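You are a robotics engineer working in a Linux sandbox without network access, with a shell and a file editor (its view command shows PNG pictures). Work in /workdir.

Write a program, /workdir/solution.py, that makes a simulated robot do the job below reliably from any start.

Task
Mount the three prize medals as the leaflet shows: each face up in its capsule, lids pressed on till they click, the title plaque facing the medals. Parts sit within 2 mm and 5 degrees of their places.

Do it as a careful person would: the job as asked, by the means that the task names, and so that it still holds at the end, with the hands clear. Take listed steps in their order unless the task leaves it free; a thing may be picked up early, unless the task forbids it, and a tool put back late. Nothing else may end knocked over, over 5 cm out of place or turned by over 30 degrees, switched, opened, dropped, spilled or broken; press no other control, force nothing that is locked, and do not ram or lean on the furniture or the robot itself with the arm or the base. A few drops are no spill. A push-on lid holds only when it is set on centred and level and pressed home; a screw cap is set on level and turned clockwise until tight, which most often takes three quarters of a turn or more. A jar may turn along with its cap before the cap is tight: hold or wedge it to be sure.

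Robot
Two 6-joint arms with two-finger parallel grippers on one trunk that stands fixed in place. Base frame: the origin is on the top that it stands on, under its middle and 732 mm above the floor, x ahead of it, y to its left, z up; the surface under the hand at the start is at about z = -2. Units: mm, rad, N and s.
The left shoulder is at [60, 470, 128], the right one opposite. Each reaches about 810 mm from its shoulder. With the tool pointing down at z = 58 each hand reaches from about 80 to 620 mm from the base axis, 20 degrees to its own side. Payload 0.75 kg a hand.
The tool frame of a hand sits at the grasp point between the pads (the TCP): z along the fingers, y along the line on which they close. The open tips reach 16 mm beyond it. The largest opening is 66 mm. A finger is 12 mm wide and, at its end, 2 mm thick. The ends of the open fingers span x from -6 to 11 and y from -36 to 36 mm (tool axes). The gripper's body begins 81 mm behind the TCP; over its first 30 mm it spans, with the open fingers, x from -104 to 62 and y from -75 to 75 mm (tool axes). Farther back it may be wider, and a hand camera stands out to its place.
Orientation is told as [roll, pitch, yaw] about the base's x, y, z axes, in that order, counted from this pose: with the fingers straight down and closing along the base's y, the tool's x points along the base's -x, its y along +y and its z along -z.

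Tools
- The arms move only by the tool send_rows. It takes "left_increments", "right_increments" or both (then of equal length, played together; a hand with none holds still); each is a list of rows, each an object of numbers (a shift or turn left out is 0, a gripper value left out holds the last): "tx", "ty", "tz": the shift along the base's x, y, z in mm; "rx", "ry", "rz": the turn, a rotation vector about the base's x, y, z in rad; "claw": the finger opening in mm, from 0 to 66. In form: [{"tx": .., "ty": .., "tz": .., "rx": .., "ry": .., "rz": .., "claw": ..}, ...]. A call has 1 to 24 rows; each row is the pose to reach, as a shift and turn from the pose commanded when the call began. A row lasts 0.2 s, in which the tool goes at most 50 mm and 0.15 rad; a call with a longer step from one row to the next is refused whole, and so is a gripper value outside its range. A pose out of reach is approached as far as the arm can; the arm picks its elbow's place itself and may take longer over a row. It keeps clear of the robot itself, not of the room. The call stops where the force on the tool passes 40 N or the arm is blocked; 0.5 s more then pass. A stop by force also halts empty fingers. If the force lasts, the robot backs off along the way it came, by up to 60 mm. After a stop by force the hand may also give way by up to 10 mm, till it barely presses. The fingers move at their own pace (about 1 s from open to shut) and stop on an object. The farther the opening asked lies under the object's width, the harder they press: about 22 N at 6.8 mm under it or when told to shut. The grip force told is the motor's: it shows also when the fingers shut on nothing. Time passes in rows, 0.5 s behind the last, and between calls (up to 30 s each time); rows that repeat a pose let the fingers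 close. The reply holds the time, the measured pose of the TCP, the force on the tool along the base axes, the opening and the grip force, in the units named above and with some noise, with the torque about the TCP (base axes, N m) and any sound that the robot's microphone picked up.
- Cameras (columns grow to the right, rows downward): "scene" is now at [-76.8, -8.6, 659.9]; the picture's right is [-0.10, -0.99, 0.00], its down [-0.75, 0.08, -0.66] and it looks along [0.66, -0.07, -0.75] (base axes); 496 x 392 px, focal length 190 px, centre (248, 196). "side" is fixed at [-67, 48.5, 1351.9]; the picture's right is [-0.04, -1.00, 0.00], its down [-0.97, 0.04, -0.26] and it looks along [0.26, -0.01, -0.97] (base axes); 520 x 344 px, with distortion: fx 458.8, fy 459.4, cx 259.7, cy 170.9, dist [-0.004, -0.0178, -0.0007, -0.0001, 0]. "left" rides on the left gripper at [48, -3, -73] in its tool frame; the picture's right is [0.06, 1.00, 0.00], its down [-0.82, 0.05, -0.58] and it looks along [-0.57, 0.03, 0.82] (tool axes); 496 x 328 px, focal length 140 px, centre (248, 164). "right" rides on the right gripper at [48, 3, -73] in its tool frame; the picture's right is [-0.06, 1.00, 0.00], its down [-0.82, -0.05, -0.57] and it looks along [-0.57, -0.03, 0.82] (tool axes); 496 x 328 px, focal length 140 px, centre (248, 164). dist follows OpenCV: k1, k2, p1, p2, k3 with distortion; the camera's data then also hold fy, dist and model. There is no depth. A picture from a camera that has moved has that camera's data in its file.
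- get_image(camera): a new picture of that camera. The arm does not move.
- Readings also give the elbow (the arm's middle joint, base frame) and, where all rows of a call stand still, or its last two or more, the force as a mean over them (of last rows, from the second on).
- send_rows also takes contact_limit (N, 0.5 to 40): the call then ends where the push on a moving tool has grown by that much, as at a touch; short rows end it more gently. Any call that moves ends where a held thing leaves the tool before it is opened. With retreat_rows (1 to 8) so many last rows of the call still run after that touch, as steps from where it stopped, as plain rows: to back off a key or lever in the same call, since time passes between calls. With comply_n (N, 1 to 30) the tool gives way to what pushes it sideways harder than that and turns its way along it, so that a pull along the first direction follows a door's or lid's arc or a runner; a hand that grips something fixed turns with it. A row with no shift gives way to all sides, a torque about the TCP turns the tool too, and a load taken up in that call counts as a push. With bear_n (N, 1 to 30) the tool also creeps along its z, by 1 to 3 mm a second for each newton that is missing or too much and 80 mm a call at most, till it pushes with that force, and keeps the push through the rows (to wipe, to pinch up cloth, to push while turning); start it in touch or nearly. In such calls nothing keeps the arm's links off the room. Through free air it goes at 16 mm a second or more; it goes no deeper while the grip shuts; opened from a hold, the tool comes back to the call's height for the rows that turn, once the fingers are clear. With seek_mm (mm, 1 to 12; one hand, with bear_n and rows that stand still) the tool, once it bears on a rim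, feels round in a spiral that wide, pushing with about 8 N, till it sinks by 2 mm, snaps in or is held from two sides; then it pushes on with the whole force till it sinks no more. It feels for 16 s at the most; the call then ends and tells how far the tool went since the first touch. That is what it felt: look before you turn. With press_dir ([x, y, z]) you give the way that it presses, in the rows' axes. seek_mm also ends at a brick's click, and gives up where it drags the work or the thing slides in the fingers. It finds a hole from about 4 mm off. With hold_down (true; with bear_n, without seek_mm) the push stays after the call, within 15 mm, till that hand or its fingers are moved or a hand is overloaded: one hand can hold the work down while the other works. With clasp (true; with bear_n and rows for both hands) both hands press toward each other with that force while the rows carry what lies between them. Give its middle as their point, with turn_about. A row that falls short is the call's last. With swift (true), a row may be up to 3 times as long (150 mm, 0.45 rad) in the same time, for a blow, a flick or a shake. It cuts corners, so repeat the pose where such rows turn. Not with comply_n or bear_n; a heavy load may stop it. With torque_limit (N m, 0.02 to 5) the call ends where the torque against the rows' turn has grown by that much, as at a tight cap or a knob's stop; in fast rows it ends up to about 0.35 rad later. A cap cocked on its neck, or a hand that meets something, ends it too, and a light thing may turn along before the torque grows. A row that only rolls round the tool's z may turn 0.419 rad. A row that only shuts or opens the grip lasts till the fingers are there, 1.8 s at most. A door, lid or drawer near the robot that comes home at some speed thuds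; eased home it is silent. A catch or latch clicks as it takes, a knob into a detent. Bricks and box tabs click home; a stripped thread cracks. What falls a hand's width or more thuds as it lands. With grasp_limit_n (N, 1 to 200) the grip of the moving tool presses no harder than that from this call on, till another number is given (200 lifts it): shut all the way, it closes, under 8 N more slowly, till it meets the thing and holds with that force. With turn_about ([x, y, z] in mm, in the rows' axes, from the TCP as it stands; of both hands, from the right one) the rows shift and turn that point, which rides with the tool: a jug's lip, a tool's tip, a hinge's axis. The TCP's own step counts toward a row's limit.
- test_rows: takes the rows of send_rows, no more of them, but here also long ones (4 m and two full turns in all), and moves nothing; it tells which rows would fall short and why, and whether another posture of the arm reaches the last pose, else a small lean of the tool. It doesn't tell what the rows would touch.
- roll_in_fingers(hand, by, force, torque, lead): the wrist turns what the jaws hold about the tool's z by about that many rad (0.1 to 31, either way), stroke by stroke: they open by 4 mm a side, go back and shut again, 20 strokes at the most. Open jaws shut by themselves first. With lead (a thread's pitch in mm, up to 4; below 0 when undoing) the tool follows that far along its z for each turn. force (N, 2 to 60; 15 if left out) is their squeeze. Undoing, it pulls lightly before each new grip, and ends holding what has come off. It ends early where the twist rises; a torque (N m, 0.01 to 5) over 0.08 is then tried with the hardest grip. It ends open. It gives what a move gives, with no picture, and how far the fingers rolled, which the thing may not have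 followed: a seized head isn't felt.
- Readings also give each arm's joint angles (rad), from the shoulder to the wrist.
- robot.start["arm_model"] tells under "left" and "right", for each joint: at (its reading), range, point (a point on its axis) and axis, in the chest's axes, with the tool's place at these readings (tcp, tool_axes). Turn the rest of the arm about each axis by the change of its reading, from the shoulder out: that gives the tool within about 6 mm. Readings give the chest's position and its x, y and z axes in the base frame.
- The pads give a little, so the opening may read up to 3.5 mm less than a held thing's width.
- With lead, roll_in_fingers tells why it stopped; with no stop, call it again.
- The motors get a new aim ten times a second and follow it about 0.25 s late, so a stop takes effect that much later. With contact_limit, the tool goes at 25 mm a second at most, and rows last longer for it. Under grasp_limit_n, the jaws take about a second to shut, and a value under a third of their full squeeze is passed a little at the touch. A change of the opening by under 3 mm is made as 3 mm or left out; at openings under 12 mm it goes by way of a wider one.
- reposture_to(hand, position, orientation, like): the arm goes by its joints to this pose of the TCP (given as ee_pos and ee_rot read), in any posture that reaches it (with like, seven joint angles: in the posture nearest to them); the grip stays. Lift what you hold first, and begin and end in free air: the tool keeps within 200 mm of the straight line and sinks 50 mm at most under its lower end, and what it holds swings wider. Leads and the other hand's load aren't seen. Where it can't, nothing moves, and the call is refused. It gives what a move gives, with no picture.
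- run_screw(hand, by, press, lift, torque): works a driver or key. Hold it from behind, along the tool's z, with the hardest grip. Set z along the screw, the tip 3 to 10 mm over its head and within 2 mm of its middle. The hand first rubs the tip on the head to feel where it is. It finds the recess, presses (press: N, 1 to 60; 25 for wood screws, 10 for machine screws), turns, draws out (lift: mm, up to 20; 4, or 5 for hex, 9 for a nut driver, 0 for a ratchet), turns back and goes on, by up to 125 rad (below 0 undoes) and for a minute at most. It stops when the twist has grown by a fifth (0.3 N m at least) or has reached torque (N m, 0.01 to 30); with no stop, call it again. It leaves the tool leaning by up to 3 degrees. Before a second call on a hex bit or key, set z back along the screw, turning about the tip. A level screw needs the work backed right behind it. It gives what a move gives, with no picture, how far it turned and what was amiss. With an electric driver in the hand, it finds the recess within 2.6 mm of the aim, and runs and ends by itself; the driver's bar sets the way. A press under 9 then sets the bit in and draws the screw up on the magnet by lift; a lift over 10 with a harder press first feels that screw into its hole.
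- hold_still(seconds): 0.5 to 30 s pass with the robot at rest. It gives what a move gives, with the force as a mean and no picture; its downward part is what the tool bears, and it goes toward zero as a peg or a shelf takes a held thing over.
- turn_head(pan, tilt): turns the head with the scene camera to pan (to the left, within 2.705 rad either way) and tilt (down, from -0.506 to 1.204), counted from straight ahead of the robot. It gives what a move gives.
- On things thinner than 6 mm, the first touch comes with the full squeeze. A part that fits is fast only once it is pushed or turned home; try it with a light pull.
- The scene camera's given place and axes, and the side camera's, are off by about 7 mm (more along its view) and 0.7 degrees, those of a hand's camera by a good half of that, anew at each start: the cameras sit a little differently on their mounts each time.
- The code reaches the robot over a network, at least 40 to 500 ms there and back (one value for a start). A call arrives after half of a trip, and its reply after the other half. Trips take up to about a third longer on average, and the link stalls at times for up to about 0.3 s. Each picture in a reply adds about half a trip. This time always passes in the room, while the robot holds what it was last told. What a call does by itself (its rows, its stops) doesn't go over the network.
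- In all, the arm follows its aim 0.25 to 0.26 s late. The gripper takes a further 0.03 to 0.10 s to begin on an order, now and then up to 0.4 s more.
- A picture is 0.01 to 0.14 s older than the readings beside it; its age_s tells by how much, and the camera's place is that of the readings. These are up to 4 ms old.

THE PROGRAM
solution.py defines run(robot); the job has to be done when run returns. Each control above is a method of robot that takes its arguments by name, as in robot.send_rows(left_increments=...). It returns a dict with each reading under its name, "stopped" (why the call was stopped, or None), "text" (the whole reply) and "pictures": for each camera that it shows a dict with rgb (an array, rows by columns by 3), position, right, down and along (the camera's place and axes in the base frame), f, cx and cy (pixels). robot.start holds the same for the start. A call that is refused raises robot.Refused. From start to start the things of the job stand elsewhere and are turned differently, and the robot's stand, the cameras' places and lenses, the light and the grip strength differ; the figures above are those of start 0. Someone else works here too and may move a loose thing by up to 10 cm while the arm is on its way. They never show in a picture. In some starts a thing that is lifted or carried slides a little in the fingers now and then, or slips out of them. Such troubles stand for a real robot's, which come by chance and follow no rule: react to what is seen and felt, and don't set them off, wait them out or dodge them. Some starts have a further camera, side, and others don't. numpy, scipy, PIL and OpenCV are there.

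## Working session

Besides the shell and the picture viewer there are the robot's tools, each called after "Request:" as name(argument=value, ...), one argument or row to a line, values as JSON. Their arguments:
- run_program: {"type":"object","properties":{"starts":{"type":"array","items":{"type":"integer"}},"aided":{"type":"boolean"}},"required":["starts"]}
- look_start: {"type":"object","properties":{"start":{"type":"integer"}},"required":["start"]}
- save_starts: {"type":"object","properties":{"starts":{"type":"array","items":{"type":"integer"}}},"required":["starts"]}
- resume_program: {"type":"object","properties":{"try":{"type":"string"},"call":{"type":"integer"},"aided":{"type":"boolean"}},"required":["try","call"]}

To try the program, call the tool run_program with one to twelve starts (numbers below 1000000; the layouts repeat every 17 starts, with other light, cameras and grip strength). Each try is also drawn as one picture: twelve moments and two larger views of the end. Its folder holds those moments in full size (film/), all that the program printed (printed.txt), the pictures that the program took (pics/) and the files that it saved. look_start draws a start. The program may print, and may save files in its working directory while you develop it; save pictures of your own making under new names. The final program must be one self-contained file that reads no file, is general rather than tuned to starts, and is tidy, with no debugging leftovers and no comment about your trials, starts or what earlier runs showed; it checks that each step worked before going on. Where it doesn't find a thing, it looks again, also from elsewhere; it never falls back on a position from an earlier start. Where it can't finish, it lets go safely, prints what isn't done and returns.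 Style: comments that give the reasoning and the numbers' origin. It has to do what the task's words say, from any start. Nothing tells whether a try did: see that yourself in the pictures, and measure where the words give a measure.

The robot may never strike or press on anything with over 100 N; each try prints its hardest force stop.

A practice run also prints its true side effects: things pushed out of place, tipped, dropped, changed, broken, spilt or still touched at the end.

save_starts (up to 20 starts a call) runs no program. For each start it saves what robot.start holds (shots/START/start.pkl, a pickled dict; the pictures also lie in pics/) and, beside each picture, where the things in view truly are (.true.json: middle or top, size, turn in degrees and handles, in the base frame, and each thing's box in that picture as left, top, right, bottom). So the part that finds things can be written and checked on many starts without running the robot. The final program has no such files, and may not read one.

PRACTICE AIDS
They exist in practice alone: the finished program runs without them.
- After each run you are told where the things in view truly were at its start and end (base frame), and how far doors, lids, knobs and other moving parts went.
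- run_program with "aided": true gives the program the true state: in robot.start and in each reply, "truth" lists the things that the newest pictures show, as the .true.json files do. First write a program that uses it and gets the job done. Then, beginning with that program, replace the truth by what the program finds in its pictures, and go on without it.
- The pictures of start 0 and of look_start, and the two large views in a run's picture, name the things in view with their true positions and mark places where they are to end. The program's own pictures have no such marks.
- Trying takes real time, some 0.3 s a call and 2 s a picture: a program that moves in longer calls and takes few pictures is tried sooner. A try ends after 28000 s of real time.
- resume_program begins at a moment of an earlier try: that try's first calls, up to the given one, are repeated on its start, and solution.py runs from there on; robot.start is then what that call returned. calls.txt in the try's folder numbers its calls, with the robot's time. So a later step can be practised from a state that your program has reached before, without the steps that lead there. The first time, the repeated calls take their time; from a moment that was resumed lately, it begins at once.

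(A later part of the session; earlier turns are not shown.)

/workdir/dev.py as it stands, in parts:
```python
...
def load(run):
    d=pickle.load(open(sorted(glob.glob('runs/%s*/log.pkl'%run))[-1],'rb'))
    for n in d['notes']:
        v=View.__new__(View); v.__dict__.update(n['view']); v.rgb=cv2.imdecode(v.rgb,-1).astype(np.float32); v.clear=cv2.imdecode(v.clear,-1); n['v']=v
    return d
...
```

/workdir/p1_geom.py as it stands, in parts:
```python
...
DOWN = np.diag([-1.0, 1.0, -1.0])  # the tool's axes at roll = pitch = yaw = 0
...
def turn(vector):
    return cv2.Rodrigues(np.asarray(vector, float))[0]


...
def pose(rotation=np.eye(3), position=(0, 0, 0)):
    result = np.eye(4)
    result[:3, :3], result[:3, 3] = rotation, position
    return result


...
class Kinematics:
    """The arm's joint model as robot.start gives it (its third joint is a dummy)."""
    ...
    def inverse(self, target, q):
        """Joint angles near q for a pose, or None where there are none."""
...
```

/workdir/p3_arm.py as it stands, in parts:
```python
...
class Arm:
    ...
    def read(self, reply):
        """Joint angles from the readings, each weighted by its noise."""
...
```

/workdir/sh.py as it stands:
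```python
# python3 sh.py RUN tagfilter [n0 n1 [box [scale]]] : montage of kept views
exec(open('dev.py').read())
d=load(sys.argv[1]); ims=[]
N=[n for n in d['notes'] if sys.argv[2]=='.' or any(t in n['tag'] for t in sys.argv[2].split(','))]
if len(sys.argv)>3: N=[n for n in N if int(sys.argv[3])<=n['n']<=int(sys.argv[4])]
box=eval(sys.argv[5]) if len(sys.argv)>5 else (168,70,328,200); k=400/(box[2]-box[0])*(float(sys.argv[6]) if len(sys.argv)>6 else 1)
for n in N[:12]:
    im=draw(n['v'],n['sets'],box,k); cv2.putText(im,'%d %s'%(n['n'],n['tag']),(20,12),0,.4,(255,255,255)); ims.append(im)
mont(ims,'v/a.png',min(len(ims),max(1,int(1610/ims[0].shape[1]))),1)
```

View /workdir/v/a.png

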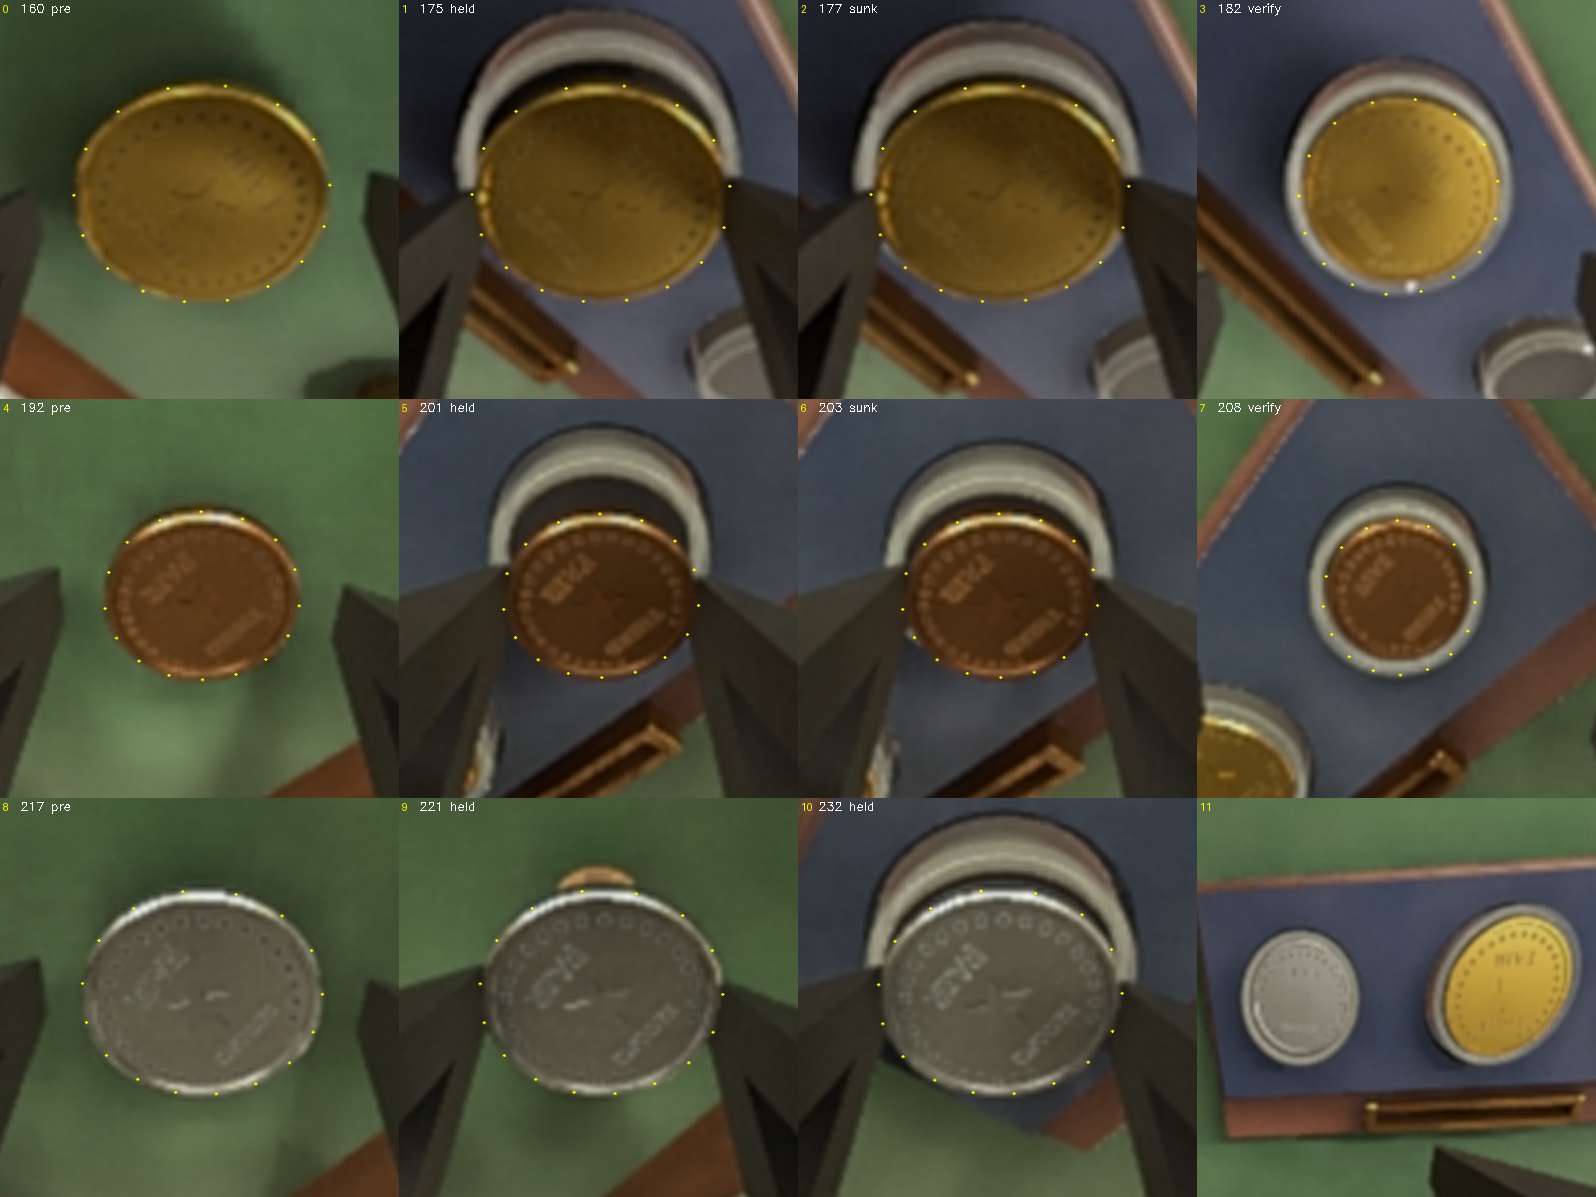

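```bash
cd /workdir && cat > t2.py <<'E'
exec(open('dev.py').read())
d=load('016'); np.set_printoptions(precision=1)
K={h:Kinematics(d['start'],h) for h in('left','right')}; C={}
for i,(n,k,r) in enumerate(d['calls'][:232]):
    if n=='reposture_to': C[k['hand']]=pose(Rotation.from_euler('xyz',k['orientation']).as_matrix()@DOWN,k['position'])
    if n=='send_rows':
        h='left' if 'left_increments' in k else 'right'; rows=k[h+'_increments']; w=rows[-1]
        C[h]=pose(turn([w['rx'],w['ry'],w['rz']])@C[h][:3,:3],C[h][:3,3]+[w['tx'],w['ty'],w['tz']])
        q=np.array(r[h+'_joint angles'])[K[h].JOINTS]; qc=K[h].inverse(C[h],q)
        if len(rows)==10 and (105<i<141 or 185<i<232): print(i+1,h,'cmd',qc*1e3,'read-cmd',(q-qc)*1e3,'pos',r[h+'_ee_pos']-C[h][:3,3],'last',np.array([w['tx'],w['ty'],w['tz']]))
E
python3 t2.py
```

```text
107 left cmd [1231.   716.9 1001.1    3.2 1246.7  -57.4] read-cmd [-4.  11.1  0.9 -0.2  1.3 -8.6] pos [ 1.3  1.2 -6.3] last [-4.  -2.4 -8. ]
109 left cmd [1230.2  716.8 1011.2    1.7 1241.6  -52.5] read-cmd [-5.2 11.2  2.8  1.3  1.4 -8.5] pos [ 1.7  2.  -6.8] last [ 0.2  1.6 -3.1]
111 left cmd [1231.5  716.9 1010.4    1.3 1238.9  -53. ] read-cmd [-2.5 11.1  1.6  0.7  0.1 -6. ] pos [ 1.4  2.  -6.7] last [-0.4 -0.9  0.3]
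113 left cmd [1230.4  716.  1011.5    1.8 1240.6  -54.2] read-cmd [-5.4 10.   0.5 -1.8  2.4 -6.8] pos [ 2.3  2.2 -6.5] last [0.3 0.7 0.1]
115 left cmd [1231.2  715.6 1013.     2.9 1238.8  -54.9] read-cmd [-6.2  8.4  5.   0.1  2.2 -6.1] pos [ 1.9  2.7 -6.8] last [-0.6 -0.2 -0.2]
117 left cmd [1231.9  716.8 1011.5    2.3 1237.   -54.4] read-cmd [-2.9  7.2  6.5 -4.3 -1.  -4.6] pos [ 1.9  2.5 -7. ] last [-0.1 -0.7 -0.1]
123 left cmd [1229.5  633.4 1169.1    9.1 1060.   -56.9] read-cmd [-0.5 12.6  3.9 -4.1  1.  -2.1] pos [ 0.6  2.5 -8.5] last [ -3.7   3.2 -22.5]
125 left cmd [1226.5  628.5 1179.5   12.6 1048.5  -61.3] read-cmd [-3.5 10.5  2.5 -0.6  0.5 -4.7] pos [ 1.3  1.6 -6.1] last [ 1.   0.6 -0.2]
127 left cmd [1227.1  629.2 1181.3   12.6 1047.8  -60.6] read-cmd [-4.1 12.8 -5.3 -3.6  8.2 -4.4] pos [ 1.6  1.4 -6.3] last [-0.5  0.2 -1. ]
129 left cmd [1227.3  627.5 1186.2   13.1 1045.7  -61.3] read-cmd [-2.3 11.5 -3.2 -1.1 10.3 -1.7] pos [ 0.6  2.1 -5.9] last [-0.5  0.7 -0.6]
131 left cmd [1226.8  627.5 1187.1   12.4 1042.2  -62.2] read-cmd [-3.8  7.5  8.9 -2.4 -2.2 -0.8] pos [ 1.3  2.6 -6.6] last [ 0.5 -0.3 -0.1]
133 left cmd [1226.7  628.9 1184.8   13.8 1043.9  -63.3] read-cmd [-3.7  8.1  4.2 -1.8  0.1 -1.7] pos [ 1.8  2.1 -6. ] last [-0.1 -0.2 -0.2]
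135 left cmd [1227.2  625.3 1192.9   14.5 1034.9  -64.3] read-cmd [-4.2 11.7 -0.9  1.5  2.1 -7.7] pos [ 1.5  1.1 -6.6] last [-0.5  0.1 -0.2]
137 left cmd [1227.7  624.1 1193.6   12.1 1036.7  -61.4] read-cmd [-4.7  9.9  2.4 -2.1  3.3 -1.6] pos [ 1.5  2.3 -6.1] last [-0.   0.5  0.3]
139 left cmd [1227.5  625.2 1192.2   14.  1035.4  -63. ] read-cmd [-4.5  8.8  3.8  0.  -0.4 -2. ] pos [ 1.6  2.  -6.1] last [-0.  -0.6 -0.1]
187 left cmd [ 973.7  733.8 1028.1   12.9 1211.5  -75.4] read-cmd [-4.7 13.2 -2.1 -0.9  4.5 -8.6] pos [ 1.8  2.9 -6.7] last [-0.5 -0.6 -8. ]
189 left cmd [ 975.1  743.  1037.8   13.1 1195.3  -69.3] read-cmd [-3.1  4.  18.2 -1.1 -6.3 -5.7] pos [-0.2  3.8 -7.9] last [-0.7 -0.5 -7.9]
191 left cmd [ 975.   756.7 1010.9   10.6 1218.3  -69.2] read-cmd [-5.   7.3  8.1 -0.6 -5.3 -3.8] pos [ 1.2  2.7 -6.9] last [ 1.2 -0.8  0.2]
200 left cmd [1082.   252.2 1783.   -14.5  912.4   61.7] read-cmd [-3.   4.8  2.   0.5 -1.4 -7.7] pos [ 0.8  1.5 -2.9] last [ -0.3  -0.1 -17.7]
212 left cmd [ 837.6  493.  1464.5   49.  1025.1 -333.7] read-cmd [ 0.4 11.  -3.5 -2.   7.9  1.7] pos [-0.6  1.2 -4.9] last [-0.4 -0.6 -8. ]
214 left cmd [ 834.1  502.9 1475.    50.3 1004.7 -339.8] read-cmd [-3.1  8.1 -0.  -3.3  0.3  0.8] pos [ 0.9  1.6 -4.6] last [ 1.2  1.1 -7.6]
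216 left cmd [ 837.3  511.6 1459.8   45.9 1025.9 -334.2] read-cmd [-3.3 10.4  1.2 -0.9 -0.9 -0.8] pos [ 0.6  1.7 -5.7] last [-0.8 -0.6 -0.4]
225 left cmd [1237.7  701.2 1019.9  -16.6 1221.7   88.1] read-cmd [-3.7 14.8 -3.9 -0.4  5.3 -6.1] pos [ 1.8  1.5 -6.9] last [ -2.6  -0.9 -20.7]
227 left cmd [1239.1  699.  1034.   -22.  1210.7   93.1] read-cmd [-3.1 17.  -8.  -1.   7.3 -7.1] pos [ 1.8  1.1 -6.9] last [-0.2  1.2 -3. ]
229 left cmd [1238.9  697.9 1035.2  -23.  1211.4   93.6] read-cmd [-2.9 16.1 -4.2  0.   6.6 -7.6] pos [ 0.9  1.7 -8.4] last [0.2 0.5 0.2]
231 left cmd [1239.3  698.7 1032.3  -26.4 1212.4   95.4] read-cmd [-0.3 11.3  4.7 -3.6 -1.4 -4.4] pos [ 0.4  2.  -8.5] last [ 0.5 -0.3  0.5]
```

```bash
cd /workdir && ls && wc -l p*.py rec.py dev.py sh.py t.py && cat mk.sh && cat p1_geom.py
```

```text
arm0.py
arm1.py
ba.pkl
ba.py
ba2.pkl
ba2.py
ba3.py
cal.pkl
cal.py
dev.py
em.py
fing.pkl
fing.py
kin.py
mk.sh
mont.py
o1.txt
o2.txt
old
ov.py
p1_geom.py
p2_vision.py
p3_arm.py
p4_job.py
pics
rec.py
runs
sh.py
shots
solution.py
start0
t.py
t2.py
t_run.py
tab.pkl
tr.py
v
x1.py
x2.py
  112 p1_geom.py
  322 p2_vision.py
  253 p3_arm.py
  494 p4_job.py
   46 rec.py
   44 dev.py
    9 sh.py
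   22 t.py
 1302 total
cat p1_geom.py p2_vision.py p3_arm.py p4_job.py "$@" rec.py > solution.py
import itertools

import cv2
import numpy as np
from scipy.ndimage import gaussian_filter1d
from scipy.spatial.transform import Rotation

UP = np.array([0.0, 0.0, 1.0])
DOWN = np.diag([-1.0, 1.0, -1.0])  # the tool's axes at roll = pitch = yaw = 0
inv, norm = np.linalg.inv, np.linalg.norm


def turn(vector):
    return cv2.Rodrigues(np.asarray(vector, float))[0]


def turn_vector(matrix):
    return Rotation.from_matrix(matrix).as_rotvec()


def pose(rotation=np.eye(3), position=(0, 0, 0)):
    result = np.eye(4)
    result[:3, :3], result[:3, 3] = rotation, position
    return result


def nudge(x):
    """A small motion from three shifts and a rotation vector."""
    return pose(turn(x[3:6]), x[:3])


def gap(a, b):
    """Shift and rotation vector from pose a to pose b, in their common frame."""
    return np.r_[b[:3, 3] - a[:3, 3], turn_vector(b[:3, :3] @ a[:3, :3].T)]


def shifted(a, shift):
    return pose(a[:3, :3], a[:3, 3] + shift)


def apply(a, points):
    return np.asarray(points, float) @ a[:3, :3].T + a[:3, 3]


def unit(vector):
    return vector / (norm(vector, axis=-1, keepdims=True) + 1e-12)


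def wrap(angle):
    return (angle + np.pi) % (2 * np.pi) - np.pi


def tilt(a):
    return np.arccos(min(a[2, 2], 1.0))


def heading(a):
    return np.arctan2(a[1, 0] - a[0, 1], a[0, 0] + a[1, 1])


def level(position, yaw=0.0):
    return pose(turn(yaw * UP), position)


class Kinematics:
    """The arm's joint model as robot.start gives it (its third joint is a dummy)."""

    JOINTS = [0, 1, 3, 4, 5, 6]

    def __init__(self, start, side):
        model, chest = start["arm_model"][side], np.array(start["chest position"])
        self.zero = np.array(model["at"])[self.JOINTS]
        self.limits = np.array(model["range"])[self.JOINTS]
        self.points = np.array(model["point"])[self.JOINTS] + chest
        self.axes = unit(np.array(model["axis"])[self.JOINTS])
        self.tool = pose(turn(turn_vector(np.array(model["tool_axes"]).T)), model["tcp"] + chest)

    def chain(self, q):
        """The tool's pose, and a point on each joint's axis and its direction."""
        link, points, axes = np.eye(4), [], []
        for point, axis, angle in zip(self.points, self.axes, q - self.zero):
            points.append(apply(link, point))
            axes.append(link[:3, :3] @ axis)
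            rotation = turn(axis * angle)
            link = link @ pose(rotation, point - rotation @ point)
        return link @ self.tool, np.array(points), np.array(axes)

    def forward(self, q):
        return self.chain(q)[0]

    def jacobian(self, q):
        tool, points, axes = self.chain(q)
        return tool, np.vstack([np.cross(axes, tool[:3, 3] - points).T, axes.T])

    def posture(self, target):
        """Rough joint angles for a pose with the tool about down: elbow up, wrist unflipped."""
        way = target[:3, 3] - self.points[0]
        swing = np.arctan2(way[1], way[0])
        twist = wrap(heading(target @ pose(DOWN)) - swing)
        return np.array([swing * np.sign(self.axes[0, 2]), 0.3, 1.8, 0, 1.0, twist * np.sign(self.axes[5, 2])])

    def inverse(self, target, q):
        """Joint angles near q for a pose, or None where there are none."""
        for _ in range(40):
            tool, jacobian = self.jacobian(q)
            step = np.linalg.lstsq(jacobian, gap(tool, target), rcond=None)[0]
            q = q + step * min(1.0, 0.3 / (abs(step).max() + 1e-12))
            if abs(step).max() < 1e-6:
                return q
        return None
```

```bash
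cd /workdir && cat p2_vision.py
```

```text
# Weights on log R, G, B that rise across an edge toward the named side. Differences
# of logarithms do not depend on exposure or colour cast.
BLUE, GREEN = (-0.5, -0.5, 1.0), (-1.0, 1.0, 0.0)
LIGHT, DIM, DARK, RED = (0.3, 0.2, 0.5), (-0.3, -0.2, -0.5), (-0.3, -0.4, -0.3), (0.9, -0.6, 0.0)


class View:
    """A picture, and its camera's pose in the frame in which things are sought."""

    def __init__(self, picture):
        self.rgb = picture["rgb"].astype(np.float32)
        self.f = picture["f"]
        self.centre = np.array([picture["cx"], picture["cy"]]) - 0.5
        axes = np.array([picture["right"], picture["down"], picture["along"]]).T
        self.camera = pose(turn(turn_vector(axes)), picture["position"])
        self.clear = np.zeros(self.rgb.shape[:2], np.uint8)
        self.clear[3:-3, 3:-3] = 1

    def pixels(self, points):
        """Pixels of points that are given in the camera's frame."""
        return self.centre + self.f * points[..., :2] / np.maximum(points[..., 2:], 1.0)

    def project(self, points):
        return self.pixels(apply(inv(self.camera), points))

    def sample(self, pixels, image=None, order=1):
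        image = self.rgb if image is None else image
        grid = pixels.reshape(len(pixels), -1, 2).astype(np.float32)
        values = cv2.remap(image, grid, None, order, borderMode=cv2.BORDER_REPLICATE)
        return values.reshape(pixels.shape[:-1] + image.shape[2:])

    def sees(self, pixels):
        return self.sample(np.clip(pixels, -9, 9999), self.clear, cv2.INTER_NEAREST) > 0

    def hide(self, pixels, margin=3):
        """Mark the convex hull of these pixels as covered."""
        hull = cv2.convexHull(np.clip(pixels, -3000, 3000).round().astype(np.int32))
        cv2.fillConvexPoly(self.clear, hull, 0)
        cv2.polylines(self.clear, [hull], True, 0, 2 * margin)

    def find_edges(self, pixels, normals, signals, reach):
        """Offset along each normal of the best rising edge within reach, and its strength."""
        steps = np.arange(-reach - 3, reach + 3.01, 0.25)
        colours = self.sample(pixels[:, None] + normals[:, None] * steps[:, None], order=cv2.INTER_CUBIC)
        slope = gaussian_filter1d(colours, 2.5, axis=1, order=1) * 4
        rise = (slope / (gaussian_filter1d(np.maximum(colours, 0), 6, axis=1) + 10) * signals[:, None]).sum(2)
        peaks = np.zeros_like(rise)
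        peaks[:, 1:-1] = (rise[:, 1:-1] > rise[:, :-2]) & (rise[:, 1:-1] >= rise[:, 2:])
        score = rise * peaks * np.maximum(1 - 0.6 * (steps / reach) ** 2, 0) * (abs(steps) <= reach)
        best, rows = np.clip(score.argmax(1), 8, len(steps) - 9), np.arange(len(pixels))
        # The log signal picks the edge but leans to its darker side. The centre of the
        # plain colour slope within two pixels does not.
        window = best[:, None] + np.arange(-8, 9)
        change = np.maximum((slope[rows[:, None], window] * slope[rows, best][:, None]).sum(2), 0)
        change = np.maximum(change - 0.4 * change.max(1, keepdims=True), 0) + 1e-9
        return (steps[window] * change).sum(1) / change.sum(1), np.maximum(score[rows, best], 0)


# An outline is an array with a row for each point: position, tangent and the signal
# that is higher on the tangent's left, as seen from the camera.
def line(a, b, signal, count):
    a, b = np.array(a, float), np.array(b, float)
    along = (np.arange(count)[:, None] + 0.5) / count
    return np.hstack([a + (b - a) * along, np.tile(np.r_[unit(b - a), signal], (count, 1))])


def ring(count):
    angles = np.arange(count) * 2 * np.pi / count
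    return np.c_[np.cos(angles), np.sin(angles), np.zeros(count)]


def rectangle(x0, x1, y0, y1, near_z, far_z, eye, signal, counts):
    """A block's outline: at near_z where its side faces the eye, else at far_z."""
    corners = np.array([(x0, y0, 0), (x1, y0, 0), (x1, y1, 0), (x0, y1, 0)], float)
    rows = np.vstack([line(a, b, signal, count)
                      for a, b, count in zip(corners, np.roll(corners, -1, 0), counts * 2)])
    rows[:, 2] = np.where(((eye - rows[:, :3]) * np.cross(rows[:, 3:6], UP)).sum(1) > 0, near_z, far_z)
    return rows


def circle(centre, radius, near_z, far_z, eye, signal, count=48):
    """A cylinder's outline: at near_z where its outside faces the eye, else at far_z."""
    out = ring(count)
    points = np.r_[centre, 0] + radius * out
    points[:, 2] = np.where(((eye - points) * out).sum(1) > 0, near_z, far_z)
    return np.hstack([points, np.cross(UP, out), np.tile(signal, (count, 1))])


class Fit:
    """Gauss-Newton fit of outlines to the edges in pictures.

    Each term is (view, outline, place): outline(eye) gives the rows as seen from the
    eye, place(x) their pose in the camera's frame for the parameters x. prior is the
    covariance of x about zero, and reaches are the shrinking search widths in pixels.
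    """

    SIGMA = 0.5  # px; neighbouring points share their errors, so over twice the scatter
    WEAKEST = 0.025  # an edge's least rise in log intensity per pixel

    def __init__(self, terms, prior, reaches, start=0.0):
        self.x, self.covariance = np.zeros(len(prior)) + start, prior
        information = inv(prior)
        for reach in reaches:
            rows = [self.linearise(*term, reach) for term in terms]
            jacobian, offset, strength = (np.concatenate(column) for column in zip(*rows))
            found, step = strength > self.WEAKEST, np.zeros(len(self.x))
            for width in np.array([1, 0.5, 0.25, 0.25]) * max(reach, 2.4):
                weight = found / (1 + ((offset - jacobian @ step) / width) ** 2) ** 2
                weighted = jacobian.T * weight / max(self.SIGMA, reach / 5) ** 2
                self.covariance = inv(information + weighted @ jacobian)
                step = self.covariance @ (weighted @ offset - information @ self.x)
            self.x = self.x + step
        good = found & (abs(offset - jacobian @ step) < 0.8)
        self.good = np.split(good, np.cumsum([len(row[1]) for row in rows])[:-1])
        self.hits, self.share = int(good.sum()), good.sum() / max(len(good), 12)
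        self.strength = float((np.minimum(strength, 0.2) * good).sum() / max(len(good), 12))

    def linearise(self, view, outline, place, reach):
        placed = place(self.x)
        rows = outline(inv(placed)[:3, 3])
        points = apply(placed, rows[:, :3])
        visible = view.sees(view.pixels(points)) & (points[:, 2] > 15)
        if not visible.any():
            return np.zeros((0, len(self.x))), np.zeros(0), np.zeros(0)
        rows = rows[visible]
        pixels = view.pixels(points[visible])
        tangents = unit(view.pixels(apply(placed, rows[:, :3] + 0.1 * rows[:, 3:6])) - pixels)
        normals = np.c_[tangents[:, 1], -tangents[:, 0]]
        jacobian = [((view.pixels(apply(place(self.x + d), rows[:, :3])) - pixels) * normals).sum(1)
                    for d in np.eye(len(self.x)) * 1e-5]
        return (np.array(jacobian).T * 1e5, *view.find_edges(pixels, normals, rows[:, 6:], reach))


# Sizes in mm, in the stand's frame: its origin lies on the board under the stand's
# middle, x points to the slot, y to the left. They were measured from close pictures.
BOARD, STAND, FELT = (-79.0, 168.5, -309.0, 309.0), (-50.0, 50.0, -118.0, 118.0), (-46.3, 27.3, -114.5, 114.5)
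TABLE_Z, PEG_Z, FLOOR_Z, FELT_Z, SLOT_Z = -14.0, 9.0, 16.0, 21.3, 26.0
SOCKETS = {"small": (-10.4, 76.0), "large": (-10.4, 0.0), "medium": (-10.4, -78.0)}
SOCKET_RADII = {"small": 19.6, "large": 26.6, "medium": 23.1}
SLOT, PEGS = (38.8, 0.0), ((110.0, -90.0), (110.0, 0.0), (110.0, 95.0))
FOAM = 11.7  # from a cup's underside to the foam that its medal lies on


def inside(box, points):
    return (points[..., 0] > box[0]) & (points[..., 0] < box[1]) & (points[..., 1] > box[2]) & (points[..., 1] < box[3])


def distance_to(places, points):
    return np.min([norm(points[:, :2] - place, axis=1) for place in places], 0)


def ground(points):
    """The height of table, board or stand under the points."""
    return np.select([inside(box, points) for box in (FELT, STAND, BOARD)], [FELT_Z, FLOOR_Z, 0.0], TABLE_Z)


def stand_outline(eye):
    sockets = [circle(SOCKETS[size], SOCKET_RADII[size], FELT_Z, FLOOR_Z, eye, -np.array(BLUE), 36)
               for size in SOCKETS]
    return np.vstack([rectangle(*FELT, FLOOR_Z, FELT_Z, eye, BLUE, (16, 38))] + sockets)


def board_outline(eye):
    return rectangle(*BOARD, 0, 0, eye, GREEN, (16, 40))


def finger_outline(width):
    """Outer edge, end and inner edge of both fingers in the tool's frame."""
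    edges = [((13.5, 12.65, -10), (8.42, 2.74, 14), 14), ((7.5, 0, 15.5), (-1, 0, 15.5), 7),
             ((-1.98, 0.04, 14), (-10.88, 2.57, -10), 14)]
    rows = []
    for a, b, count in edges:
        a, b = np.add(a, (0, width / 2, 0)), np.add(b, (0, width / 2, 0))
        rows += [line(a, b, DARK, count), line(b * (1, -1, 1), a * (1, -1, 1), DARK, count)]
    return np.vstack(rows)


def find_stand(view):
    """The stand's pose in the base frame from the scene camera, and the share of edges found."""
    def place(x):
        return pose(turn((0, 0, x[3])), x[:3] + (300, 0, 10))

    terms = [(view, outline, lambda x: inv(view.camera) @ place(x)) for outline in (stand_outline, board_outline)]
    fits = [Fit(terms, np.diag([300, 300, 8, 0.3]) ** 2, (10, 6, 4, 2), (x, y, 0, 0))
            for x in range(-120, 121, 40) for y in range(-200, 201, 50)]
    best = max(fits, key=lambda fit: fit.hits)
    return place(best.x), best.share


class Part:
    """Something to be mounted. Its pose is that of the middle of its underside."""

    def __init__(self, kind, size, radius, height):
        self.kind, self.size, self.name = kind, size, f"{size} {kind}"
        self.radius, self.height = radius, height
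        self.pose, self.seated = None, False

    def fit(self, views, guess, sigma, reaches, yaw=0.0):
        """Fit the outline near a guessed pose; sigma is in the part's axes, turned by yaw."""
        terms = [(view, self.outline, lambda x, seen=inv(view.camera) @ guess: seen @ nudge(x)) for view in views]
        spread = np.kron(np.eye(2), turn(yaw * UP)) * sigma
        fit = Fit(terms, spread @ spread.T, reaches)
        fit.pose = guess @ nudge(fit.x)
        return fit

    def match(self, views, poses):
        """A quick score for each of many poses: how much the outline stands out from its sides."""
        total, weights = np.zeros(len(poses)), np.full(len(poses), 0.15)
        for view in views:
            distance = norm(poses[:, :3, 3] - view.camera[:3, 3], axis=1)
            image = np.log(view.rgb + 10) @ np.float32(self.signal)
            for chunk in np.array_split(np.arange(len(poses)), len(poses) // 4000 + 1):
                chunk = chunk[view.sees(view.project(poses[chunk, :3, 3])) & (distance[chunk] < 420)]
                if not len(chunk):
                    continue
                seen = (inv(view.camera) @ poses[chunk]).astype(np.float32)
                eyes = -np.einsum("nij,ni->nj", seen[:, :3, :3], seen[:, :3, 3])
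                on, off = self.probes(eyes)
                pixels = [view.pixels(points @ seen[:, :3, :3].transpose(0, 2, 1) + seen[:, None, :3, 3])
                          for points in on + off]
                values = [view.sample(p, image) for p in pixels]
                contrast = np.min(values[:len(on)], 0) - np.max(values[len(on):], 0)
                weight = view.sees(pixels[-1]) * (250 / distance[chunk, None]) ** 2 / contrast.shape[1]
                total[chunk] += (np.clip(contrast, -0.1, 0.2) * weight).sum(1)
                weights[chunk] += weight.sum(1)
        return total / weights


class Disc(Part):
    """A cup, lid or medal."""

    RADII = {"small": 19.0, "medium": 22.5, "large": 26.0}
    SHAPES = {"cup": (0.0, 17.0), "lid": (3.0, 9.0), "medal": (-3.0, 5.0)}  # added radius, height
    # The edges that show: distance inside the radius, height on the near and on the
    # far side, and what lies inside. Cups and lids are clear but for a light band.
    EDGES = {"cup": [(2.6, 16.1, 11.5, DIM), (0.3, 11.3, 17.0, LIGHT)],
             "lid": [(3.5, 9.0, 6.2, DIM), (0.5, 5.0, 9.0, LIGHT)],
             "medal": [(0.25, 3.9, 5.0, RED)]}
    YAW_SIGMA = 0.001  # a circle does not show its turn

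    def __init__(self, kind, size):
        super().__init__(kind, size, self.RADII[size] + self.SHAPES[kind][0], self.SHAPES[kind][1])
        self.edges, self.signal = self.EDGES[kind], self.EDGES[kind][-1][3]
        self.width = 2 * self.radius

    def outline(self, eye):
        return np.vstack([circle((0, 0), self.radius - inset, near, far, eye, signal)
                          for inset, near, far, signal in self.edges])

    def hull(self, placed):
        return apply(placed, np.vstack([ring(16) * self.radius + UP * z for z in (0, self.height)]))

    def distance(self, points):
        """How far points in the part's frame lie beside it."""
        return norm(points[..., :2], axis=-1) - self.radius

    def probes(self, eyes):
        """Points on the light band or the medal's face, and points beside it."""
        out = ring(24).astype(np.float32)
        facing = (eyes @ out.T > self.radius)[..., None]
        edges = [out * (self.radius - inset) + np.where(facing, near, far) * UP for inset, near, far, _ in self.edges]
        if len(edges) == 1:
            return [edges[0] - 2.5 * out, edges[0] - 9 * out], [edges[0] + 2.5 * out]
        return [(edges[0] + edges[1]) / 2], [edges[0] - 3 * out, edges[1] + 3 * out]

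    def resting(self, places):
        """How the part would lie at each place: flat, or leaning on the edge that it overlaps."""
        heights = ground(places[:, None] + ring(48) * self.radius)
        high, low = heights.max(1), heights.min(1)
        borne = heights >= high[:, None] - 6
        overhang, tilt = self.radius * np.cos(np.pi * borne.mean(1)), 0.0
        for _ in range(4):
            tilt = np.where(overhang > 0, np.arctan2(high - low, overhang + self.radius * np.cos(tilt)), 0)
        poses = np.tile(np.eye(4), (len(places), 1, 1))
        poses[:, :3, :3] = Rotation.from_rotvec(np.cross(unit(borne @ ring(48)), UP) * tilt[:, None]).as_matrix()
        poses[:, :3, 3] = places + UP * np.where(tilt > 0, low + self.radius * np.sin(tilt), high)[:, None]
        if self.kind != "medal":
            return poses
        poses[distance_to(PEGS, places) < 14, 2, 3] = PEG_Z
        return poses[distance_to(SOCKETS.values(), places) > 14]  # an empty socket looks like a medal


class Plaque(Part):
    """The title plaque, upright. Its text faces along its -x."""

    HALF = np.array([2.0, 44.4, 16.0])
    YAW_SIGMA = 0.03

    def __init__(self):
        super().__init__("plaque", "title", self.HALF[1], 2 * self.HALF[2])
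        self.signal, self.width = RED, 2 * self.HALF[0]

    def outline(self, eye):
        """The edges between a face that the eye sees and one that it does not."""
        eye, rows = eye - self.HALF[2] * UP, []
        for a, b in itertools.combinations(self.corners(), 2):
            faces = np.flatnonzero(a == b)
            if len(faces) == 2 and (eye[faces] / a[faces] > 1).sum() == 1:
                a, b = (a, b) if np.cross(a, b) @ eye > 0 else (b, a)
                rows.append(line(a + self.HALF[2] * UP, b + self.HALF[2] * UP, RED, int(norm(b - a) / 2.5) + 3))
        return np.vstack(rows)

    def corners(self):
        return np.array(list(itertools.product((-1, 1), repeat=3))) * self.HALF

    def hull(self, placed):
        return apply(placed, self.corners() + self.HALF[2] * UP)

    def distance(self, points):
        return norm(np.maximum(abs(points[..., :2]) - self.HALF[:2], 0), axis=-1)

    def probes(self, eyes):
        """Points on the top edge and the ends, and points beyond them."""
        on = [(0, y, 31) for y in np.linspace(-41, 41, 8)] + [(0, y, z) for y in (-42, 42) for z in (10, 18, 26)]
        out = [(0, 0, 14)] * 8 + [(0, y, 0) for y in (-7, 7) for z in range(3)]
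        return [np.float32(on)], [np.float32(on) + np.float32(out)]

    def resting(self, places):
        places = places[inside(BOARD, places) & ~inside(STAND, places)]
        poses = np.vstack([np.tile(pose(turn((0, 0, yaw))), (len(places), 1, 1)) for yaw in (-0.1, 0, 0.1)])
        poses[:, :3, 3] = np.tile(places, (3, 1))
        return poses
```

```bash
cd /workdir && cat p3_arm.py
```

```text
TIPS = np.array([3.3, 0.0, 15.5])  # the point between the fingers' ends, in the tool's frame


def hand(point, yaw, lean=0.0):
    """The tool's pose with its tips at a point; with a positive lean it points ahead."""
    return pose(turn(yaw * UP) @ turn((0, -lean, 0)) @ DOWN, point) @ pose(position=-TIPS)


class Trouble(Exception):
    """A step did not work out."""


class Arm:
    """One arm with its camera. All poses are true ones, in the stand's frame.

    The readings are off by degrees, so a Kalman filter learns the errors from the
    pictures. Its state: six joint offsets, the camera's seat on the hand (6), the
    base against the board (4), the board against the stand (3), and each joint's
    play, which is new after every move.
    """

    SIGMA = np.array([0.012, 0.015, 0.015, 0.04, 0.04, 0.06] + [4, 4, 8] + [0.007] * 3 + [10, 10, 10, 0.02]
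                     + [0.7, 0.7, 0.003] + [0.0007, 0.001, 0.001, 0.002, 0.004, 0.002])
    # Measured on the arm: a joint stops short of its command by BAND (rad), shoulder
    # and elbow give way by SAG (rad per mm of lever to the wrist), and each joint is
    # a spring of STIFFNESS (N mm per rad).
    BAND = np.array([3.5, 11, 7, 2, 1.5, 2.5]) * 1e-3
    SAG = np.array([0, 41e-6, 35e-6, 0, 0, 0])
    STIFFNESS = np.array([43, 170, 150, 10, 37, 10]) * 1e3

    def __init__(self, robot, side):
        self.robot, self.side, self.sign = robot, side, 1 if side == "left" else -1
        self.model = Kinematics(robot.start, side)
        self.clicks = 0
        self.read(robot.start)
        self.nominal_mount = inv(self.model.forward(self.q)) @ View(robot.start["pictures"][side]).camera
        self.base, self.state, self.covariance = np.eye(4), np.zeros(25), np.diag(self.SIGMA ** 2)
        self.command, self.trim, self.parked = None, np.zeros(6), False
        rest = pose(DOWN, (290, self.sign * 430, 240))
        self.rest = self.model.inverse(rest, self.model.posture(rest))
        self.part, self.held, self.grip_yaw = None, None, 0.0

    def read(self, reply):
        """Joint angles from the readings, each weighted by its noise."""
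        self.width, self.force = reply[self.side + "_gripper_width"], np.array(reply[self.side + "_force"])
        self.clicks += "snap" in str(reply.get("heard"))
        q = np.array(reply[self.side + "_joint angles"])[Kinematics.JOINTS]
        rotation = Rotation.from_euler("xyz", reply[self.side + "_ee_rot"]).as_matrix() @ DOWN
        tool, jacobian = self.model.jacobian(q)
        weights = np.repeat([1 / 0.1, 1 / 0.003], 3)
        error = gap(tool, pose(rotation, reply[self.side + "_ee_pos"])) * weights
        self.q = q + np.linalg.lstsq(np.vstack([jacobian * weights[:, None], np.eye(6) / 0.001]),
                                     np.r_[error, np.zeros(6)], rcond=None)[0]

    def board(self, state):
        return level((state[16], state[17], 0), state[18])

    def frame(self, state):
        return self.board(state) @ level(state[12:15], state[15]) @ self.base

    def mount(self, state):
        return self.nominal_mount @ nudge(state[6:12])

    def tool(self, q=None, state=None):
        q, state = self.q if q is None else q, self.state if state is None else state
        return self.frame(state) @ self.model.forward(q + state[:6] + state[19:])

    def bearing(self, point):
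        """The direction from the shoulder to a point."""
        way = point - apply(self.frame(self.state), self.model.points[0])
        return np.arctan2(way[1], way[0])

    def joints(self, target, near=None):
        """The joint readings at which the tool truly has this pose."""
        target = inv(self.frame(self.state)) @ target
        q = self.model.inverse(target, self.model.posture(target) if near is None else near)
        if q is not None:
            q = q - self.state[:6] - self.state[19:]
        if q is None or (q < self.model.limits[:, 0] + 0.04).any() or (q > self.model.limits[:, 1] - 0.04).any():
            raise Trouble("out of reach")
        return q

    def picture(self):
        view = View(self.robot.get_image(camera=self.side)["pictures"][self.side])
        view.q, view.width = self.model.inverse(view.camera @ inv(self.nominal_mount), self.q), self.width
        if view.q is None:
            view.q = self.q
        return view

    def fit_mount(self, views):
        """Find the camera's seat from the outline of the open fingers."""
        rows, view = finger_outline(views[0].width), views[0]
        darkness = np.mean([np.log(view.rgb + 10) @ np.float32(DARK) for view in views], 0)
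        points = apply(inv(self.nominal_mount), rows[:, :3])
        along = unit(view.pixels(apply(inv(self.nominal_mount), rows[:, :3] + rows[:, 3:6])) - view.pixels(points))
        inward = along[:, ::-1] * (1, -1)
        shifts = np.mgrid[-10:10.1:0.75, -10:10.1:0.75, -21:21.1:1.5].reshape(3, -1).T
        pixels = view.pixels(points - shifts[:, None])
        contrast = view.sample(pixels + inward, darkness) - view.sample(pixels - inward, darkness)
        start = np.zeros(25)
        start[6:9] = shifts[np.clip(contrast, -0.1, 0.3).mean(1).argmax()]
        terms = [(view, lambda eye: rows, lambda x: inv(self.mount(x))) for view in views]
        fit = Fit(terms, np.diag(self.SIGMA ** 2), (3, 2, 2), start)
        note(self.side, 'mount', fit.share, fit.x[6:9])  #D
        if fit.share < 0.45:
            raise Trouble("the fingers do not show")
        self.state, self.covariance = fit.x, fit.covariance

    def locate(self, view, covered=()):
        """Correct the filter by the edges of stand and board, and give the view its true pose."""
        self.state[19:], self.covariance[19:], self.covariance[:, 19:] = 0, 0, 0
        self.covariance[19:, 19:] = np.diag(self.SIGMA[19:] ** 2)
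        self.covariance[:6, :6] += np.eye(6) * 0.0004 ** 2
        mount = self.mount(self.state)
        for side in (1, -1):
            finger = view.pixels(apply(inv(mount), [(x, side * (view.width / 2 + y), z) for x, y, z in
                                                    ((8.5, 0, 15.5), (-1.5, 0, 15.5), (-20, 4, -35))]))
            edge = view.centre[0] + side * 300
            view.hide(np.vstack([finger, (edge, finger[0, 1] + 20), (edge, 400), (finger[2, 0], 400)]), 2)
        view.camera, unhidden = self.tool(view.q) @ mount, view.clear.copy()
        for points in covered:
            view.hide(view.project(points), 2)

        def stand(x):
            return inv(self.tool(view.q, self.state + x) @ self.mount(self.state + x))

        terms = [(view, stand_outline, stand), (view, board_outline, lambda x: stand(x) @ self.board(self.state + x))]
        if self.covariance[5, 5] < 0.03 ** 2:
            fit = Fit(terms, self.covariance, (8, 4, 2, 2))
        else:
            starts = np.random.default_rng(0).multivariate_normal(np.zeros(25), self.covariance, 12)
            fit = max((Fit(terms, self.covariance, (24, 16, 8, 4, 2, 2), start) for start in starts),
                      key=lambda fit: fit.hits)
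        view.located = fit.hits > 25 and fit.share > 0.5
        view.info = [(int(g.sum()), len(g)) for g in fit.good]  #D
        if view.located:
            self.state, self.covariance = self.state + fit.x, fit.covariance
        view.tool, view.clear = self.tool(view.q), unhidden
        view.camera = view.tool @ self.mount(self.state)

    def allow_shift(self):
        """Stand and board are loose: after a touch, let the filter find them anew."""
        for index, sigma in ((12, 0.3), (13, 0.3), (15, 0.001), (16, 1.0), (17, 1.0), (18, 0.008)):
            self.covariance[index, index] += sigma ** 2

    def sag(self, q):
        _, points, axes = self.model.chain(q)
        return self.SAG * (np.cross(points[4] - points, -UP) * axes).sum(1)

    def sync(self, q):
        """Rows count from the last command, which no reading tells. This sets it outright."""
        command = q - self.sag(q)
        target = self.model.forward(command)
        self.read(self.robot.reposture_to(
            hand=self.side, position=target[:3, 3].tolist(), like=np.insert(command, 2, 0).tolist(),
            orientation=Rotation.from_matrix(target[:3, :3] @ DOWN).as_euler("xyz").tolist()))
        self.command = command

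    def send(self, commands, claw=None, **options):
        """Play joint commands as rows."""
        origin = self.model.forward(self.command)
        way = gap(origin, self.model.forward(commands[0]))
        count = int(max(norm(way[:3]) / 35, norm(way[3:]) / 0.12))
        commands = list(np.linspace(self.command, commands[0], count + 2)[1:-1]) + commands
        rows = [dict(zip(("tx", "ty", "tz", "rx", "ry", "rz"), gap(origin, self.model.forward(q)).tolist()))
                for q in commands]
        if claw is not None:
            rows = [dict(row, claw=float(claw)) for row in rows]
        reply = self.robot.send_rows(**{self.side + "_increments": rows}, **options)
        self.read(reply)
        self.command, self.parked = None if reply["stopped"] else commands[-1], False
        if reply["stopped"]:
            raise Trouble(f"the arm stopped: {reply['stopped']}")

    def move(self, *targets, claw=None, speed=32.0):
        """Go through the poses on straight lines, easing in and out, with sag and friction offset."""
        commands, q, start = [], self.q, self.tool()
        for target in targets:
            way = gap(start, target)
            count = int(1.3 * max(norm(way[:3]), 290 * norm(way[3:])) / speed) + 2
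            for s in np.arange(1, count + 1) / count:
                s -= 0.3 * np.sin(2 * np.pi * s) / (2 * np.pi)
                before, q = q, self.joints(pose(turn(way[3:] * s) @ start[:3, :3], start[:3, 3] + way[:3] * s), q)
                commands.append(q - self.sag(q) + np.clip((q - before) / 1e-3, -1, 1) * self.BAND)
            start = target
        commands.append(commands[-1])
        for first in range(0, len(commands), 22):
            self.send(commands[first:first + 22], claw)
        if norm(gap(self.tool(), start)[:3]) > 15:
            self.command = None
            raise Trouble("the arm fell short")

    def settle(self, target, rise, gain):
        """Come down on a pose the same way each time, so that friction repeats and can be trimmed."""
        q = self.joints(target, self.q)
        up = self.joints(shifted(target, rise * UP), q) - q
        aside = np.array([0.006, 0, 0, 0.008, 0, 0.012])  # gives the joints that a descent leaves still a side to come from
        band, end = np.where(aside > 0, 1, -np.sign(up)) * self.BAND, q - self.sag(q) + self.trim
        top = end + up - band
        self.send([top, top - aside, top - aside, top + 2 * band * (aside > 0)]
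                  + [end + up * left + band for left in (0.75, 0.5, 0.25, 0, 0, 0)])
        self.miss = q - self.q  #D
        self.trim = self.trim + gain * (q - self.q)

    def sink_line(self, point):
        """How a point on the hand moves for each mm that the shoulder lowers it."""
        _, points, axes = self.model.chain(self.q)
        frame = self.frame(self.state)
        way = np.cross(frame[:3, :3] @ axes[1], point - apply(frame, points[1]))
        return way / -way[2]

    def sink(self, depth):
        """Lower the tool by the shoulder alone, so that the other joints stay where they stuck."""
        step = np.eye(6)[1] * depth / -self.model.jacobian(self.q)[1][2, 1]
        count = int(abs(depth) / 2.5) + 1
        self.send([self.command + step * min(k / count, 1) for k in range(1, count + 2)])

    def slide(self, shift):
        """Shift the command, keeping whatever push it holds."""
        step = self.joints(shifted(self.tool(), shift), self.q) - self.q
        self.send([self.command + step * share for share in (0.5, 1, 1)])

    def push(self, q, force):
        """Bear straight down from the posture q. A command that merely lay deeper would also push sideways."""
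        give = -force * self.model.jacobian(q)[1][2] / self.STIFFNESS
        command = q - self.sag(q) + give + np.clip(give / 0.02, -1, 1) * self.BAND
        self.send([(self.command + command) / 2, command, command])

    def grip(self, claw, force=200, ease=0.0):
        """Move the fingers with the joints unloaded; a joint on the verge of sliding would jump."""
        rest = self.q - self.sag(self.q) - ease * self.BAND * np.eye(6)[1]
        self.send([rest] * 2)
        self.send([rest], claw, grasp_limit_n=force)

    def rise(self, height, speed=15.0):
        """Straight up, till the tips are at least this high."""
        lift = height - apply(self.tool(), TIPS)[2]
        if lift > 4:
            self.move(shifted(self.tool(), lift * UP), speed=speed)

    def park(self):
        if not self.parked:
            self.rise(70)
            self.move(self.tool(self.rest), claw=66)
            self.parked = True

    def regain(self):
        """After a stop: up into free air, and take command again."""
        if self.command is None:
            self.read(self.robot.send_rows(**{self.side + "_increments": [{"tz": z} for z in (8, 16, 24, 32)]}))
            self.sync(self.q)
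```

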